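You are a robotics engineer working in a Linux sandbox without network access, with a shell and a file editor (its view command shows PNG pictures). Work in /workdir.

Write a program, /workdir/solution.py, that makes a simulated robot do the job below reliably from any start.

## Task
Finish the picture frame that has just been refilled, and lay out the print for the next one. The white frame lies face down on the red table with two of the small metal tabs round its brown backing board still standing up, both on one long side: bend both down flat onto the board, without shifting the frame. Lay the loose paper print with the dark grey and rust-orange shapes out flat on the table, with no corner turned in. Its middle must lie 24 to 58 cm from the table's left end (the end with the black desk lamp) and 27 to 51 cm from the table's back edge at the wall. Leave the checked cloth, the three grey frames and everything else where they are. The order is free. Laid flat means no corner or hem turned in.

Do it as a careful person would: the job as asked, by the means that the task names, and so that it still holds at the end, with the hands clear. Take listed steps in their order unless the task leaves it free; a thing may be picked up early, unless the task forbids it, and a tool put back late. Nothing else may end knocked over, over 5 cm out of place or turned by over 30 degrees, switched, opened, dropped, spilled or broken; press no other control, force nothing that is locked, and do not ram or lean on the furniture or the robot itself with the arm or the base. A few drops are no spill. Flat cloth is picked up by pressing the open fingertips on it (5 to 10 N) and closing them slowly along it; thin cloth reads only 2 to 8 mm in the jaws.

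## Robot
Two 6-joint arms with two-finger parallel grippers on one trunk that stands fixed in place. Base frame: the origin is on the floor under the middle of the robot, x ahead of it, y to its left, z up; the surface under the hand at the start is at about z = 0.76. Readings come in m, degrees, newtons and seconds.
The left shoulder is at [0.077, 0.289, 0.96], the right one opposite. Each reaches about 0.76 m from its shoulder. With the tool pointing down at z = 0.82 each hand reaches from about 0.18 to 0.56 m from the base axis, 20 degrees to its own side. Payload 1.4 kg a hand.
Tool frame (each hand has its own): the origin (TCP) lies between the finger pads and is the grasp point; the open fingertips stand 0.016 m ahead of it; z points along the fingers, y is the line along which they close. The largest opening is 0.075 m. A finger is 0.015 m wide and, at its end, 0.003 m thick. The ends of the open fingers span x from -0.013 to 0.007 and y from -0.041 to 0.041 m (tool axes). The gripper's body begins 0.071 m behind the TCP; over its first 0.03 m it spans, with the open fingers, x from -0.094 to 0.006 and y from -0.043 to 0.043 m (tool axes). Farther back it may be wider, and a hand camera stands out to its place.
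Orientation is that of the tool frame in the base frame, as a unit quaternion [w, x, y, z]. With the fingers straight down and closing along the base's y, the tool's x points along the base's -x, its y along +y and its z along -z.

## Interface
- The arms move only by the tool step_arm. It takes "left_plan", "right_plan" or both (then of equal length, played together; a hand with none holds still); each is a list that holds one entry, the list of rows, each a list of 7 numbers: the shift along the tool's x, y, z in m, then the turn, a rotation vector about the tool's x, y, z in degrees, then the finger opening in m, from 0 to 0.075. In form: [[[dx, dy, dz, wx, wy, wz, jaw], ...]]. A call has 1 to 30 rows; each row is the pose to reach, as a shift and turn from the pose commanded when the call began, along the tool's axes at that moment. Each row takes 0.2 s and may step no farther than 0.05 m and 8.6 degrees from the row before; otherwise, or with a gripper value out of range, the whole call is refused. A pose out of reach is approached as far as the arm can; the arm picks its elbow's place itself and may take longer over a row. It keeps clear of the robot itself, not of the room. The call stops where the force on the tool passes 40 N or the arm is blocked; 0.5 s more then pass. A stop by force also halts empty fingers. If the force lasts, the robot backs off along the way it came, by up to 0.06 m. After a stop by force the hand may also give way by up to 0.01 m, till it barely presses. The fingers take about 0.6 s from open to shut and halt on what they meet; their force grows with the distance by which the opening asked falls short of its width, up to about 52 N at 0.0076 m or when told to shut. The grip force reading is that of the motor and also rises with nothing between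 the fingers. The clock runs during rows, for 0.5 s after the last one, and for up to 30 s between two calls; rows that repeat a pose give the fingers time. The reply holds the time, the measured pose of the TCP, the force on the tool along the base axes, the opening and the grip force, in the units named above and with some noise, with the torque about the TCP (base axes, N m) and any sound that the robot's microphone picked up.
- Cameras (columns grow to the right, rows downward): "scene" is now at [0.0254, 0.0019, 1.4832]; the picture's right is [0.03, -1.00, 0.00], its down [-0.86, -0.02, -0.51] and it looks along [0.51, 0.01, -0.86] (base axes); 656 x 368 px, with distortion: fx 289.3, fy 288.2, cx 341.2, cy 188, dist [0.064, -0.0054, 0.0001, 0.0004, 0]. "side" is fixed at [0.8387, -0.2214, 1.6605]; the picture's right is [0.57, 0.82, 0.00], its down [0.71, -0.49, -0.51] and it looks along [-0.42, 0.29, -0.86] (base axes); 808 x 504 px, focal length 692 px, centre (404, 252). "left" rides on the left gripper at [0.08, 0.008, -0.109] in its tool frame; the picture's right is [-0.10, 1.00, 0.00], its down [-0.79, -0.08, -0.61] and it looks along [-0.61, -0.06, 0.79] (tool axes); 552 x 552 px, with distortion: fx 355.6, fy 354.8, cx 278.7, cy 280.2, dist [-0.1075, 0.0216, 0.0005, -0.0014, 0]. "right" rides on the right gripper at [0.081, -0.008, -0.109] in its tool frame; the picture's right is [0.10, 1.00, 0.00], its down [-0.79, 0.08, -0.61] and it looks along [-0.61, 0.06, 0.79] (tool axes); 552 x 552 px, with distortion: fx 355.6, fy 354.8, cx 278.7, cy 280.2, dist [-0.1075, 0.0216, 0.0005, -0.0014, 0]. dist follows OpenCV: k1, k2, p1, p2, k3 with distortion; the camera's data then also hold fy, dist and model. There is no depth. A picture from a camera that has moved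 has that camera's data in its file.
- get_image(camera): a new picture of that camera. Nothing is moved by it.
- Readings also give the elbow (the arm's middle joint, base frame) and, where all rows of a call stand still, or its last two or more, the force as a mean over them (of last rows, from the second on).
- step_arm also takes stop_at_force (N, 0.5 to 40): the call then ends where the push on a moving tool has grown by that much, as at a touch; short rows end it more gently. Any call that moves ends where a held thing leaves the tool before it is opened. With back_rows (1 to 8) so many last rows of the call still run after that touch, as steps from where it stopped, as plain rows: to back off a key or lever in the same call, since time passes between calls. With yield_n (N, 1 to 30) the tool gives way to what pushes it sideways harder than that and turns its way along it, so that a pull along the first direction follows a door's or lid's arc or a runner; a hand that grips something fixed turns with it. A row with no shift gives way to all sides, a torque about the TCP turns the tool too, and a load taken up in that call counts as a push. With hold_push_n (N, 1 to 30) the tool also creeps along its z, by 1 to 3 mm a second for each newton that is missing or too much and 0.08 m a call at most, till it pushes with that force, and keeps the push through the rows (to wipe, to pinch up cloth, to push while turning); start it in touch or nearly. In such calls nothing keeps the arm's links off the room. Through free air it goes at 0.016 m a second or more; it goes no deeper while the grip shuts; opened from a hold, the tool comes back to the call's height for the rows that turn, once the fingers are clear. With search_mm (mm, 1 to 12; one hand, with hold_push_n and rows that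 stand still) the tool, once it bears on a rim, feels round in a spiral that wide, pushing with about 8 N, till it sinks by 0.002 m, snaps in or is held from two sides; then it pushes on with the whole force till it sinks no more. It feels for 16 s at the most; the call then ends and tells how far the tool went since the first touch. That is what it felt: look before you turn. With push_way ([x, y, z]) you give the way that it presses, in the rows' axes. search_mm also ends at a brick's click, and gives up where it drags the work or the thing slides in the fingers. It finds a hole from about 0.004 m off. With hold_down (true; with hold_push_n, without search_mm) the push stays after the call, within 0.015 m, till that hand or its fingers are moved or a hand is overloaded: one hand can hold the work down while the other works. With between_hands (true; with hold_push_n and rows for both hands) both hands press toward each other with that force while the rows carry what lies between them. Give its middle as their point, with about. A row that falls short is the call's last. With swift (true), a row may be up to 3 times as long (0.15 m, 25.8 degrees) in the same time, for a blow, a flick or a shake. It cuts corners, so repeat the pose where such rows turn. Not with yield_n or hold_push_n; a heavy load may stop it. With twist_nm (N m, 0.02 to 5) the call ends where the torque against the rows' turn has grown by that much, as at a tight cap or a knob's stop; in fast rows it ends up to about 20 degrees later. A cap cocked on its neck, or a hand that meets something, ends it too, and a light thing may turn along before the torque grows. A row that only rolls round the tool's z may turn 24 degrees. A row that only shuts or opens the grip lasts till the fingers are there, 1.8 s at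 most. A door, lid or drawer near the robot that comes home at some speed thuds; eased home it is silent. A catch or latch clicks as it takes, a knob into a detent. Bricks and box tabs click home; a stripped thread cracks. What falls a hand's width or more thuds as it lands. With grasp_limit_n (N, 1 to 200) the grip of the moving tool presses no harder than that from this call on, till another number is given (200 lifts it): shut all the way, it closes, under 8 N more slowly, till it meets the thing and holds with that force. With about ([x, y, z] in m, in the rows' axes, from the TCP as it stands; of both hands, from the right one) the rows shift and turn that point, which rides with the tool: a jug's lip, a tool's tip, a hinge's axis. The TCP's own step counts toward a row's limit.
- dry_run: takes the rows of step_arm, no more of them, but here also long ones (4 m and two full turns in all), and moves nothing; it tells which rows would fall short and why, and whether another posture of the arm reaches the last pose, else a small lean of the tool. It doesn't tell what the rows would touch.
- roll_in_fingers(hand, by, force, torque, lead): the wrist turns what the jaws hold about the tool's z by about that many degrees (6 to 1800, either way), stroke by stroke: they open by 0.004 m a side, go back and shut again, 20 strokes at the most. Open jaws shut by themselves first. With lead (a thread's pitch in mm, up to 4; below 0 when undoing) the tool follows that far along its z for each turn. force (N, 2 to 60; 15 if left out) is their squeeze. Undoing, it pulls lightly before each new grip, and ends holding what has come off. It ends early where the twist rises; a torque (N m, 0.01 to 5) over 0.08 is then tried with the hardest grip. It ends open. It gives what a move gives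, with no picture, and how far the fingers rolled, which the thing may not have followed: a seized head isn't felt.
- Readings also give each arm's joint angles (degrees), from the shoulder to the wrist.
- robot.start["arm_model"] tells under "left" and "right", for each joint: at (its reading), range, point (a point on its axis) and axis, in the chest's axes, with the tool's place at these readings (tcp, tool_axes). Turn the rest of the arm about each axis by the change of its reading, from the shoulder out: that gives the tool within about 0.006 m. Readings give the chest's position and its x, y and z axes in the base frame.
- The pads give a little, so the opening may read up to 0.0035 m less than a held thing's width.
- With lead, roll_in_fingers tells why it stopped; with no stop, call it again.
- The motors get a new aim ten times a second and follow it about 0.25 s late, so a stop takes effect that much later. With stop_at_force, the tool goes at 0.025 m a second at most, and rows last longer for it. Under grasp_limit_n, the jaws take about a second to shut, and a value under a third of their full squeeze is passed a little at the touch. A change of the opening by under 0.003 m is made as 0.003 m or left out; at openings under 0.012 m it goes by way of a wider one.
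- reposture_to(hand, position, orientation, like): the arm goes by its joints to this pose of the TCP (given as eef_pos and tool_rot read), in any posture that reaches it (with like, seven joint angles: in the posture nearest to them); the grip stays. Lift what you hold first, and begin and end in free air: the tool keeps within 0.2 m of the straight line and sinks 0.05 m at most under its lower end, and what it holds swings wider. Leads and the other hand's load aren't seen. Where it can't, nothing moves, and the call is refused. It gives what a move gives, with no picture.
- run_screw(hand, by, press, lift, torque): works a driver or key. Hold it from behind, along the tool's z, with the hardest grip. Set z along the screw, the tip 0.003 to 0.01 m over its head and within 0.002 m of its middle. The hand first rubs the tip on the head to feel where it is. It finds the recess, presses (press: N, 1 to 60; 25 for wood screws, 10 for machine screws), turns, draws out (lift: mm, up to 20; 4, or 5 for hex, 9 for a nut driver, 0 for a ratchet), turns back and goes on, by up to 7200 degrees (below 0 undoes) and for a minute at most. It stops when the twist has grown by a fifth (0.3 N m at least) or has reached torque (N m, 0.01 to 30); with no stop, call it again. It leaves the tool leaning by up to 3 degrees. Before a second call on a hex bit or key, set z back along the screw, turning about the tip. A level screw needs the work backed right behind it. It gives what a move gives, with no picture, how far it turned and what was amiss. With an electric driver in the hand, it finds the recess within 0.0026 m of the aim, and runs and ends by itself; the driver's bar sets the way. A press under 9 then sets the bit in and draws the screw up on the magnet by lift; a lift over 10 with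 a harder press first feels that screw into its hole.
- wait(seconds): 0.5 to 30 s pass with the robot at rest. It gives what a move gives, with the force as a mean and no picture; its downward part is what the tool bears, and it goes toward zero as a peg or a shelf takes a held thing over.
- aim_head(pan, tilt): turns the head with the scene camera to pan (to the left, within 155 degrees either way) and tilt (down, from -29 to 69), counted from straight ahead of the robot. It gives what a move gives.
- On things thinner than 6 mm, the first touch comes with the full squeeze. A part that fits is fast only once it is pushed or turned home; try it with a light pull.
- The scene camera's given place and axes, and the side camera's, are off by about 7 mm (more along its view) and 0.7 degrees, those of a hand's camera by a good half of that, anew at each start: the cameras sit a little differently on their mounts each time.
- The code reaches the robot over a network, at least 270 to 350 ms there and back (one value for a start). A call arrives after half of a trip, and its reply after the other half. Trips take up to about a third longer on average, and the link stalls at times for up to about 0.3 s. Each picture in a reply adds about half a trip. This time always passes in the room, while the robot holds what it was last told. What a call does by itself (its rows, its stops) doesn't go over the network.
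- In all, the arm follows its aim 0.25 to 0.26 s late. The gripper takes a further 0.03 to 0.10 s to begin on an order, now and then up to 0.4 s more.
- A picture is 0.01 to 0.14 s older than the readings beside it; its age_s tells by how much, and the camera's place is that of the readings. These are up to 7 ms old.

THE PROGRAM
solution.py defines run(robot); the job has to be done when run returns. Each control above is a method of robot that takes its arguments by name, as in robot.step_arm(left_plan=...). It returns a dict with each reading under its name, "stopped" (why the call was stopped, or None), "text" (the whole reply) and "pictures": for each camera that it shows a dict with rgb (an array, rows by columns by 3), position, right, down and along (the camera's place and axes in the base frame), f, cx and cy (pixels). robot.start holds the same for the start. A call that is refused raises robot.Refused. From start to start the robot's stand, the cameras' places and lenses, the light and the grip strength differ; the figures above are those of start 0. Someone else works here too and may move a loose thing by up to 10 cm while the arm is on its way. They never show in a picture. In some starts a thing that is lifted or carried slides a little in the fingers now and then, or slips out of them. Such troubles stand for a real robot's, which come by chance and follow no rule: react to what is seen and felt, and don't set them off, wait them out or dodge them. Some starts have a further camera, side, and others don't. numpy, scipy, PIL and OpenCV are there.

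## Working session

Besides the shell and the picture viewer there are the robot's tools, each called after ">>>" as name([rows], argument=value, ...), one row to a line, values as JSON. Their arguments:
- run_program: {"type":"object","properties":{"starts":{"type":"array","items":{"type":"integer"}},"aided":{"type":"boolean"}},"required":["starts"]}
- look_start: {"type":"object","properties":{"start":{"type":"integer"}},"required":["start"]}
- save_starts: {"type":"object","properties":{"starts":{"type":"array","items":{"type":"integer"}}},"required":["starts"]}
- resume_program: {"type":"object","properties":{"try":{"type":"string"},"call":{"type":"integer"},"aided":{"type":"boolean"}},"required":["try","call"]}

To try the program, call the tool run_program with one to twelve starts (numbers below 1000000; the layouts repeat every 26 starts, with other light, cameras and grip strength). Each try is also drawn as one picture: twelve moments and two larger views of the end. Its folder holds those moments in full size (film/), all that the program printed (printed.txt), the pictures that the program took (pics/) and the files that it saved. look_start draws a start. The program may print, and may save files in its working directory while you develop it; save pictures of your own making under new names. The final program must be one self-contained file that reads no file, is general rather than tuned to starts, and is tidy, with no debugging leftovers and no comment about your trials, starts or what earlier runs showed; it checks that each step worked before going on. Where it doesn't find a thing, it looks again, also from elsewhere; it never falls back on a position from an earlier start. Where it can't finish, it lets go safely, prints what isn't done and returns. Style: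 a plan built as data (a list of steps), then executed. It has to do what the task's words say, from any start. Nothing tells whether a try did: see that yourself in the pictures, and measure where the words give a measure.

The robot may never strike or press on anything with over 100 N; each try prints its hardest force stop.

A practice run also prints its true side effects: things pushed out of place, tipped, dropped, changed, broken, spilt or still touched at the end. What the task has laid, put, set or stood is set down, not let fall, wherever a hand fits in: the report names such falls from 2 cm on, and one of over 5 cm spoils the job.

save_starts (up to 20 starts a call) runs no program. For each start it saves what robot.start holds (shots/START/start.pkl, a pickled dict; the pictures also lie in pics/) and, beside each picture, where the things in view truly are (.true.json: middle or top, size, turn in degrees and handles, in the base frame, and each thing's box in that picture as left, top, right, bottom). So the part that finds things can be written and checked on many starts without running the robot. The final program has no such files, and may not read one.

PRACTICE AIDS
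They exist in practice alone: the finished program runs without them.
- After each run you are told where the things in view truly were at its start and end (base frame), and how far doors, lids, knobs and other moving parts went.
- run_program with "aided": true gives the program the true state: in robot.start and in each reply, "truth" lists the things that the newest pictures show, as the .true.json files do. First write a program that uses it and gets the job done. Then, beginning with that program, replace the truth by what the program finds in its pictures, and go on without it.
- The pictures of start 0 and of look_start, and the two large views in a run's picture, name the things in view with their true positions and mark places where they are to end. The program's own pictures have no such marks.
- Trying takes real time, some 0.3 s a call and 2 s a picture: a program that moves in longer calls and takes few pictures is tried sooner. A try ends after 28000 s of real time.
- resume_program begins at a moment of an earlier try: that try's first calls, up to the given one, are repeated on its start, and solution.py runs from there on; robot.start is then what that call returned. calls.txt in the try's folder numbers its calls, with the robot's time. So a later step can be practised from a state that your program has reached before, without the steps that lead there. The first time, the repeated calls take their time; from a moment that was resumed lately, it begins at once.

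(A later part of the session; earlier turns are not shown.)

>>> run_program(starts=[0,2,3,4,6], aided=true)

```text
start 0: the program ran to its end; ended at 120 s after 74 calls; force stops 0; side effects: none; picture: runs/016_start0/film.png
truly, at the start (base frame, m): rust abstract print middle [0.711, 0.019, 0.761], its own corners [[0.567, 0.131, 0.761], [0.557, -0.079, 0.761], [0.854, -0.092, 0.761], [0.864, 0.118, 0.761]], 100% lying open; near left table part top [0.615, 0.32, 0.76], turned -90.0 degrees; white frame bottom tab middle [0.306, -0.34, 0.772], turned to -0.0 degrees (shut 0.0, open 92.0); white frame backing board middle [0.45, -0.34, 0.77], turned -90.0 degrees; white frame pane middle [0.45, -0.34, 0.768], turned -90.0 degrees; white picture frame middle [0.45, -0.34, 0.768], turned -90.0 degrees; white frame lower right tab middle [0.375, -0.44, 0.772], turned to -0.0 degrees (shut 0.0, open 92.0); white frame hanger ring middle [0.567, -0.34, 0.773], turned to -0.0 degrees (shut 0.0, open 165.0); right table drawer middle [0.447, -0.183, 0.671], slid to 0.0 (shut 0.0, open 0.34); white frame upper right tab middle [0.525, -0.44, 0.772], turned to -0.0 degrees (shut 0.0, open 92.0); checked cloth middle [0.599, -0.132, 0.766], its own corners [[0.664, -0.178, 0.765], [0.681, -0.206, 0.763], [0.686, -0.2, 0.761], [0.602, -0.121, 0.77]], 26% lying open; left table drawer middle [0.447, 0.39, 0.671], slid to 0.0 (shut 0.0, open 0.34)
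truly, at the end (base frame, m): rust abstract print middle [0.635, 0.271, 0.76], its own corners [[0.486, 0.376, 0.76], [0.486, 0.166, 0.76], [0.783, 0.166, 0.76], [0.783, 0.376, 0.761]], 100% lying open; near left table part top [0.615, 0.32, 0.76], turned -90.0 degrees; white frame upper left tab middle [0.526, -0.24, 0.772], turned to -0.0 degrees (shut 0.0, open 92.0); white frame lower left tab middle [0.376, -0.238, 0.772], turned to -0.0 degrees (shut 0.0, open 92.0); white frame lower right tab middle [0.373, -0.439, 0.772], turned to -0.0 degrees (shut 0.0, open 92.0); white frame bottom tab middle [0.305, -0.337, 0.772], turned to -0.0 degrees (shut 0.0, open 92.0); white frame backing board middle [0.448, -0.34, 0.77], turned -91.0 degrees; white picture frame middle [0.449, -0.339, 0.768], turned -91.0 degrees; left table drawer middle [0.447, 0.39, 0.671], slid to 0.0 (shut 0.0, open 0.34); white frame hanger ring middle [0.565, -0.341, 0.773], turned to -0.0 degrees (shut 0.0, open 165.0); spray bottle middle [0.53, 0.65, 0.895], turned -80.0 degrees; dry-wipe marker middle [0.576, 0.546, 0.769], turned -108.0 degrees
truly, parts that move: white frame bottom tab turns from 0 (shut) to 92 (open) degrees: -0 at the start, -0 to -0 on the way, -0 at the end; white frame lower right tab turns from 0 (shut) to 92 (open) degrees: -0 at the start, -0 to -0 on the way, -0 at the end; white frame hanger ring turns from 0 (shut) to 165 (open) degrees: -0 at the start, -0 to -0 on the way, -0 at the end; right table drawer slides from 0 (shut) to 340 (open) mm: 0 at the start, 0 to 0 on the way, 0 at the end; white frame upper right tab turns from 0 (shut) to 92 (open) degrees: -0 at the start, -0 to -0 on the way, -0 at the end; left table drawer slides from 0 (shut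) to 340 (open) mm: 0 at the start, 0 to 0 on the way, 0 at the end; spray bottle trigger turns from 0 (shut) to 20 (open) degrees: -0 at the start, -0 to -0 on the way, -0 at the end; white frame lower left tab turns from 0 (shut) to 92 (open) degrees: 90 at the start, -0 to 90 on the way, -0 at the end
Done.

start 2: the program ran to its end; ended at 122 s after 76 calls; force stops 0; side effects: none; picture: runs/016_start2/film.png
truly, at the start (base frame, m): rust abstract print middle [0.661, -0.031, 0.761], its own corners [[0.517, 0.081, 0.761], [0.507, -0.129, 0.761], [0.804, -0.142, 0.761], [0.814, 0.068, 0.761]], 100% lying open; near left table part top [0.565, 0.27, 0.76], turned -90.0 degrees; white frame upper left tab middle [0.475, -0.284, 0.779], turned to 90.0 degrees (shut 0.0, open 92.0); white frame backing board middle [0.4, -0.39, 0.77], turned -90.0 degrees; white frame pane middle [0.4, -0.39, 0.768], turned -90.0 degrees; white picture frame middle [0.4, -0.39, 0.768], turned -90.0 degrees; white frame bottom tab middle [0.256, -0.39, 0.772], turned to -0.0 degrees (shut 0.0, open 92.0); white frame lower right tab middle [0.325, -0.49, 0.772], turned to -0.0 degrees (shut 0.0, open 92.0); white frame upper right tab middle [0.475, -0.49, 0.772], turned to -0.0 degrees (shut 0.0, open 92.0); checked cloth middle [0.549, -0.182, 0.766], its own corners [[0.614, -0.228, 0.765], [0.631, -0.256, 0.763], [0.636, -0.25, 0.761], [0.552, -0.171, 0.77]], 26% lying open; right table drawer middle [0.397, -0.233, 0.671], slid to 0.0 (shut 0.0, open 0.34)
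truly, at the end (base frame, m): rust abstract print middle [0.56, 0.189, 0.76], its own corners [[0.447, 0.332, 0.76], [0.388, 0.13, 0.76], [0.673, 0.047, 0.76], [0.732, 0.249, 0.761]], 100% lying open; near left table part top [0.565, 0.27, 0.76], turned -90.0 degrees; white frame upper left tab middle [0.485, -0.289, 0.772], turned to -0.0 degrees (shut 0.0, open 92.0); white frame lower left tab middle [0.335, -0.284, 0.772], turned to -0.0 degrees (shut 0.0, open 92.0); white frame bottom tab middle [0.262, -0.381, 0.772], turned to -0.0 degrees (shut 0.0, open 92.0); white frame lower right tab middle [0.327, -0.484, 0.772], turned to -0.0 degrees (shut 0.0, open 92.0); white frame backing board middle [0.406, -0.387, 0.77], turned -92.0 degrees; white frame pane middle [0.406, -0.387, 0.768], turned -92.0 degrees; white picture frame middle [0.406, -0.387, 0.768], turned -92.0 degrees; spray bottle middle [0.48, 0.6, 0.895], turned -80.0 degrees; dry-wipe marker middle [0.526, 0.496, 0.769], turned -108.0 degrees; right table drawer middle [0.397, -0.233, 0.671], slid to 0.0 (shut 0.0, open 0.34); marker cap middle [0.575, 0.48, 0.769], turned -108.0 degrees
truly, parts that move: white frame upper left tab turns from 0 (shut) to 92 (open) degrees: 90 at the start, -0 to 90 on the way, -0 at the end; white frame bottom tab turns from 0 (shut) to 92 (open) degrees: -0 at the start, -0 to -0 on the way, -0 at the end; white frame lower right tab turns from 0 (shut) to 92 (open) degrees: -0 at the start, -0 to -0 on the way, -0 at the end; white frame upper right tab turns from 0 (shut) to 92 (open) degrees: -0 at the start, -0 to -0 on the way, -0 at the end; right table drawer slides from 0 (shut) to 340 (open) mm: 0 at the start, 0 to 0 on the way, 0 at the end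; spray bottle trigger turns from 0 (shut) to 20 (open) degrees: -0 at the start, -0 to -0 on the way, -0 at the end; white frame lower left tab turns from 0 (shut) to 92 (open) degrees: 90 at the start, -0 to 90.1 on the way, -0 at the end; white frame top tab turns from 0 (shut) to 92 (open) degrees: -0 at the start, -0 to -0 on the way, -0 at the end
Done.

start 3: the program ran to its end; ended at 150 s after 96 calls; force stops 0; side effects: frame white was pushed out of place; picture: runs/016_start3/film.png
truly, at the start (base frame, m): rust abstract print middle [0.711, 0.019, 0.761], its own corners [[0.567, 0.131, 0.761], [0.557, -0.079, 0.761], [0.854, -0.092, 0.761], [0.864, 0.118, 0.761]], 100% lying open; near left table part top [0.615, 0.32, 0.76], turned -90.0 degrees; white frame lower left tab middle [0.375, -0.234, 0.779], turned to 90.0 degrees (shut 0.0, open 92.0); white frame bottom tab middle [0.306, -0.34, 0.772], turned to -0.0 degrees (shut 0.0, open 92.0); white frame backing board middle [0.45, -0.34, 0.77], turned -90.0 degrees; white picture frame middle [0.45, -0.34, 0.768], turned -90.0 degrees; white frame lower right tab middle [0.375, -0.44, 0.772], turned to -0.0 degrees (shut 0.0, open 92.0); right table drawer middle [0.447, -0.183, 0.671], slid to 0.0 (shut 0.0, open 0.34); checked cloth middle [0.599, -0.132, 0.766], its own corners [[0.664, -0.178, 0.765], [0.681, -0.206, 0.763], [0.686, -0.2, 0.761], [0.602, -0.121, 0.77]], 26% lying open; white frame upper right tab middle [0.525, -0.44, 0.772], turned to -0.0 degrees (shut 0.0, open 92.0)
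truly, at the end (base frame, m): rust abstract print middle [0.633, 0.266, 0.76], its own corners [[0.495, 0.385, 0.76], [0.475, 0.176, 0.76], [0.77, 0.147, 0.76], [0.791, 0.356, 0.761]], 100% lying open; near left table part top [0.615, 0.32, 0.76], turned -90.0 degrees; white frame upper left tab middle [0.393, -0.382, 0.776], turned to -0.0 degrees (shut 0.0, open 92.0); white frame lower left tab middle [0.243, -0.369, 0.772], turned to 0.0 degrees (shut 0.0, open 92.0); white frame backing board middle [0.307, -0.477, 0.768], turned -95.0 degrees; white frame pane middle [0.31, -0.475, 0.765], turned -95.0 degrees; white picture frame middle [0.31, -0.475, 0.765], turned -95.0 degrees; white frame bottom tab middle [0.166, -0.463, 0.766], turned to -0.0 degrees (shut 0.0, open 92.0); white frame lower right tab middle [0.226, -0.569, 0.763], turned to 0.1 degrees (shut 0.0, open 92.0); white frame hanger ring middle [0.424, -0.486, 0.773], turned to -0.0 degrees (shut 0.0, open 165.0); white frame upper right tab middle [0.376, -0.582, 0.767], turned to 0.0 degrees (shut 0.0, open 92.0); white frame top tab middle [0.45, -0.532, 0.772], turned to 0.1 degrees (shut 0.0, open 92.0); left table drawer middle [0.447, 0.39, 0.671], slid to 0.0 (shut 0.0, open 0.34); spray bottle middle [0.53, 0.65, 0.895], turned -80.0 degrees; dry-wipe marker middle [0.576, 0.546, 0.769], turned -108.0 degrees
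truly, parts that move: white frame lower left tab turns from 0 (shut) to 92 (open) degrees: 90 at the start, -0 to 90 on the way, 0 at the end; white frame bottom tab turns from 0 (shut) to 92 (open) degrees: -0 at the start, -0 to -0 on the way, -0 at the end; white frame lower right tab turns from 0 (shut) to 92 (open) degrees: -0 at the start, -0 to 0.1 on the way, 0.1 at the end; right table drawer slides from 0 (shut) to 340 (open) mm: 0 at the start, 0 to 0 on the way, 0 at the end; white frame upper right tab turns from 0 (shut) to 92 (open) degrees: -0 at the start, -0 to -0 on the way, 0 at the end; left table drawer slides from 0 (shut) to 340 (open) mm: 0 at the start, 0 to 0 on the way, 0 at the end; spray bottle trigger turns from 0 (shut) to 20 (open) degrees: -0 at the start, -0 to -0 on the way, -0 at the end; white frame top tab turns from 0 (shut) to 92 (open) degrees: -0 at the start, -0 to 0.1 on the way, 0.1 at the end
tip the far tab over: the frame is not where it was
Done.

start 4: the program ran to its end; ended at 107 s after 67 calls; force stops 0; side effects: none; picture: runs/016_start4/film.png
truly, at the start (base frame, m): rust abstract print middle [0.611, -0.031, 0.761], its own corners [[0.467, 0.081, 0.761], [0.457, -0.129, 0.761], [0.754, -0.142, 0.761], [0.764, 0.068, 0.761]], 100% lying open; near left table part top [0.515, 0.27, 0.76], turned -90.0 degrees; white frame upper left tab middle [0.425, -0.284, 0.779], turned to 90.0 degrees (shut 0.0, open 92.0); white frame backing board middle [0.35, -0.39, 0.77], turned -90.0 degrees; white frame pane middle [0.35, -0.39, 0.768], turned -90.0 degrees; white picture frame middle [0.35, -0.39, 0.768], turned -90.0 degrees; white frame hanger ring middle [0.467, -0.39,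 0.773], turned to -0.0 degrees (shut 0.0, open 165.0); checked cloth middle [0.499, -0.182, 0.766], its own corners [[0.564, -0.228, 0.765], [0.581, -0.256, 0.763], [0.586, -0.25, 0.761], [0.502, -0.171, 0.77]], 26% lying open; white frame bottom tab middle [0.206, -0.39, 0.772], turned to -0.0 degrees (shut 0.0, open 92.0); white frame top tab middle [0.494, -0.435, 0.772], turned to -0.0 degrees (shut 0.0, open 92.0); white frame upper right tab middle [0.425, -0.49, 0.772], turned to -0.0 degrees (shut 0.0, open 92.0)
truly, at the end (base frame, m): rust abstract print middle [0.539, 0.234, 0.76], its own corners [[0.389, 0.337, 0.76], [0.392, 0.127, 0.76], [0.689, 0.131, 0.76], [0.686, 0.341, 0.761]], 100% lying open; near left table part top [0.515, 0.27, 0.76], turned -90.0 degrees; white frame upper left tab middle [0.425, -0.292, 0.772], turned to -0.0 degrees (shut 0.0, open 92.0); white frame lower left tab middle [0.275, -0.292, 0.772], turned to -0.0 degrees (shut 0.0, open 92.0); white frame lower right tab middle [0.276, -0.493, 0.772], turned to -0.0 degrees (shut 0.0, open 92.0); white frame bottom tab middle [0.206, -0.393, 0.772], turned to -0.0 degrees (shut 0.0, open 92.0); white frame backing board middle [0.35, -0.392, 0.77], turned -90.0 degrees; white frame pane middle [0.35, -0.392, 0.768], turned -90.0 degrees; white picture frame middle [0.351, -0.393, 0.768], turned -90.0 degrees; white frame upper right tab middle [0.426, -0.493, 0.772], turned to -0.0 degrees (shut 0.0, open 92.0); spray bottle trigger middle [0.424, 0.636, 0.985], turned to -0.0 degrees (shut 0.0, open 20.0); spray bottle middle [0.43, 0.6, 0.895], turned -80.0 degrees; dry-wipe marker middle [0.476, 0.496, 0.769], turned -108.0 degrees; marker cap middle [0.525, 0.48,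 0.769], turned -108.0 degrees; tumbler middle [0.58, 0.51, 0.806], turned -90.0 degrees; checked cloth middle [0.499, -0.182, 0.766], its own corners [[0.564, -0.228, 0.765], [0.581, -0.256, 0.763], [0.586, -0.25, 0.761], [0.502, -0.171, 0.77]], 26% lying open
truly, parts that move: white frame upper left tab turns from 0 (shut) to 92 (open) degrees: 90 at the start, -0 to 90 on the way, -0 at the end; white frame hanger ring turns from 0 (shut) to 165 (open) degrees: -0 at the start, -0 to -0 on the way, -0 at the end; white frame bottom tab turns from 0 (shut) to 92 (open) degrees: -0 at the start, -0 to -0 on the way, -0 at the end; white frame top tab turns from 0 (shut) to 92 (open) degrees: -0 at the start, -0 to -0 on the way, -0 at the end; white frame upper right tab turns from 0 (shut) to 92 (open) degrees: -0 at the start, -0 to -0 on the way, -0 at the end; spray bottle trigger turns from 0 (shut) to 20 (open) degrees: -0 at the start, -0 to -0 on the way, -0 at the end; white frame lower left tab turns from 0 (shut) to 92 (open) degrees: 90 at the start, -0 to 90 on the way, -0 at the end; white frame lower right tab turns from 0 (shut) to 92 (open) degrees: -0 at the start, -0 to -0 on the way, -0 at the end
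Done.

start 6: the program ran to its end; ended at 117 s after 70 calls; force stops 0; side effects: none; picture: runs/016_start6/film.png
truly, at the start (base frame, m): rust abstract print middle [0.711, 0.019, 0.761], its own corners [[0.567, 0.131, 0.761], [0.557, -0.079, 0.761], [0.854, -0.092, 0.761], [0.864, 0.118, 0.761]], 100% lying open; near left table part top [0.615, 0.32, 0.76], turned -90.0 degrees; white frame lower left tab middle [0.375, -0.234, 0.779], turned to 90.0 degrees (shut 0.0, open 92.0); white frame bottom tab middle [0.306, -0.34, 0.772], turned to -0.0 degrees (shut 0.0, open 92.0); white frame backing board middle [0.45, -0.34, 0.77], turned -90.0 degrees; white frame pane middle [0.45, -0.34, 0.768], turned -90.0 degrees; white picture frame middle [0.45, -0.34, 0.768], turned -90.0 degrees; right table drawer middle [0.447, -0.183, 0.671], slid to 0.0 (shut 0.0, open 0.34); white frame lower right tab middle [0.375, -0.44, 0.772], turned to -0.0 degrees (shut 0.0, open 92.0); checked cloth middle [0.599, -0.132, 0.766], its own corners [[0.664, -0.178, 0.765], [0.681, -0.206, 0.763], [0.686, -0.2, 0.761], [0.602, -0.121, 0.77]], 26% lying open; white frame hanger ring middle [0.567, -0.34, 0.773], turned to -0.0 degrees (shut 0.0, open 165.0); white frame upper right tab middle [0.525, -0.44, 0.772], turned to -0.0 degrees (shut 0.0, open 92.0)
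truly, at the end (base frame, m): rust abstract print middle [0.632, 0.255, 0.76], its own corners [[0.491, 0.37, 0.76], [0.476, 0.161, 0.76], [0.772, 0.139, 0.76], [0.788, 0.349, 0.761]], 100% lying open; near left table part top [0.615, 0.32, 0.76], turned -90.0 degrees; white frame lower left tab middle [0.377, -0.243, 0.772], turned to -0.0 degrees (shut 0.0, open 92.0); white frame bottom tab middle [0.307, -0.342, 0.772], turned to -0.0 degrees (shut 0.0, open 92.0); white frame lower right tab middle [0.376, -0.443, 0.772], turned to -0.0 degrees (shut 0.0, open 92.0); white frame backing board middle [0.452, -0.343, 0.77], turned -91.0 degrees; white picture frame middle [0.451, -0.344, 0.768], turned -90.0 degrees; left table drawer middle [0.447, 0.39, 0.671], slid to 0.0 (shut 0.0, open 0.34); white frame hanger ring middle [0.568, -0.344, 0.773], turned to -0.0 degrees (shut 0.0, open 165.0); spray bottle middle [0.53, 0.65, 0.895], turned -80.0 degrees; dry-wipe marker middle [0.576, 0.546, 0.769], turned -108.0 degrees
truly, parts that move: white frame lower left tab turns from 0 (shut) to 92 (open) degrees: 90 at the start, -0 to 90 on the way, -0 at the end; white frame bottom tab turns from 0 (shut) to 92 (open) degrees: -0 at the start, -0 to -0 on the way, -0 at the end; right table drawer slides from 0 (shut) to 340 (open) mm: 0 at the start, 0 to 0 on the way, 0 at the end; white frame lower right tab turns from 0 (shut) to 92 (open) degrees: -0 at the start, -0 to -0 on the way, -0 at the end; white frame hanger ring turns from 0 (shut) to 165 (open) degrees: -0 at the start, -0 to -0 on the way, -0 at the end; white frame upper right tab turns from 0 (shut) to 92 (open) degrees: -0 at the start, -0 to -0 on the way, -0 at the end; left table drawer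 slides from 0 (shut) to 340 (open) mm: 0 at the start, 0 to 0 on the way, 0 at the end; spray bottle trigger turns from 0 (shut) to 20 (open) degrees: -0 at the start, -0 to -0 on the way, -0 at the end
Done.
```

```bash
cd /workdir && python3 fr.py 016
```

```text
016_start0 
   tip_t 4x(-74.2 105.9 3.3) shut(0,-1,0) F6.4 roll(0,2,-1) [l=39.8,u=90.0 seen 43] 
   press 3x(-77.6 97.6 11.9) F18.1 [l=-0.0,u=90.0 seen 3] 
   tip_t 3x(77.7 107.9 2.2) shut(0,3,0) F4.6 roll(0,3,-1) rel(0,3,0) (-1,1,-1) [u=42.1 seen 43] 
   press 3x(74.8 97.6 11.6) F14.5 [u=-0.0 seen 1] 
   slide F3.4 F8.8 pr=[0.635, 0.271] seen[0.63  , 0.2775] 
   Done.
016_start2 
   tip_t 4x(-75.8 107.5 0.4) F1.5 roll(3,3,-1) [l=41.8,u=90.0 seen 43] 
   press 2x(-79.9 96.7 12.7) F19.2 [l=-0.0,u=90.0 seen 1] 
   tip_t 3x(73.9 106.9 1.9) shut(3,2,-1) F2.8 roll(6,3,-2) [u=42.9 seen 44] 
   press 5x(74.0 95.7 12.1) F14.7 [u=-0.0 seen 1] 
   slide F4.2 F10.0 pr=[0.56, 0.189] seen[0.5668, 0.1865] 
   Done.
016_start3 
   tip_t 5x(-73.7 106.6 2.7) F3.3 roll(1,-1,0) [l=40.7,u=90.0 seen 43] 
   press 2x(-78.5 96.9 11.9) F18.3 [l=-0.0,u=90.0 seen 3] 
   tip_t 3x(76.5 107.9 2.7) shut(2,-1,0) F2.6 (-2,-84,0) (-2,-88,0) (2,-90,1) (2,-90,0) (-140,-134,-5) 
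   tip_t 3x(74.6 105.8 2.6) shut(-140,-135,-5) F3.7 [l=0.0,u=39.9 seen 41] 
   press 3x(70.9 96.4 10.0) F18.7 [l=0.0,u=-0.0 seen 3] 
   slide F4.6 F7.8 pr=[0.633, 0.266] seen[0.6322, 0.2671] 
   tip the far tab over: the frame is not where it was
Done.
016_start4 
   tip_t 3x(-77.8 106.2 2.1) shut(0,-1,0) F5.8 roll(0,-2,0) [l=41.3,u=90.0 seen 42] 
   press 2x(-79.0 96.1 11.8) F20.3 [l=-0.0,u=90.0 seen 3] 
   tip_t 3x(74.6 107.0 2.4) F3.6 roll(0,-3,0) rel(1,-3,0) [u=40.5 seen 42] 
   press 2x(70.9 98.0 13.4) F17.2 [u=-0.0 seen 5] 
   slide F6.3 F9.6 cl=[0.499, -0.182] pr=[0.539, 0.234] seen[0.54  , 0.2419] 
   Done.
016_start6 
   tip_t 3x(-75.2 105.3 1.8) shut(0,-1,0) F3.3 roll(1,-2,0) [l=42.0,u=90.0 seen 43] 
   press 2x(-78.1 96.3 9.3) F17.9 [l=-0.0,u=90.0 seen 3] 
   tip_t 3x(76.8 106.4 1.9) F2.4 roll(1,-4,0) [l=-0.0,u=41.8 seen 43] 
   press 3x(71.8 96.5 11.6) F13.6 [l=-0.0,u=-0.0 seen 3] 
   slide F5.2 F8.0 pr=[0.632, 0.255] seen[0.634 , 0.2645] 
   Done.
```

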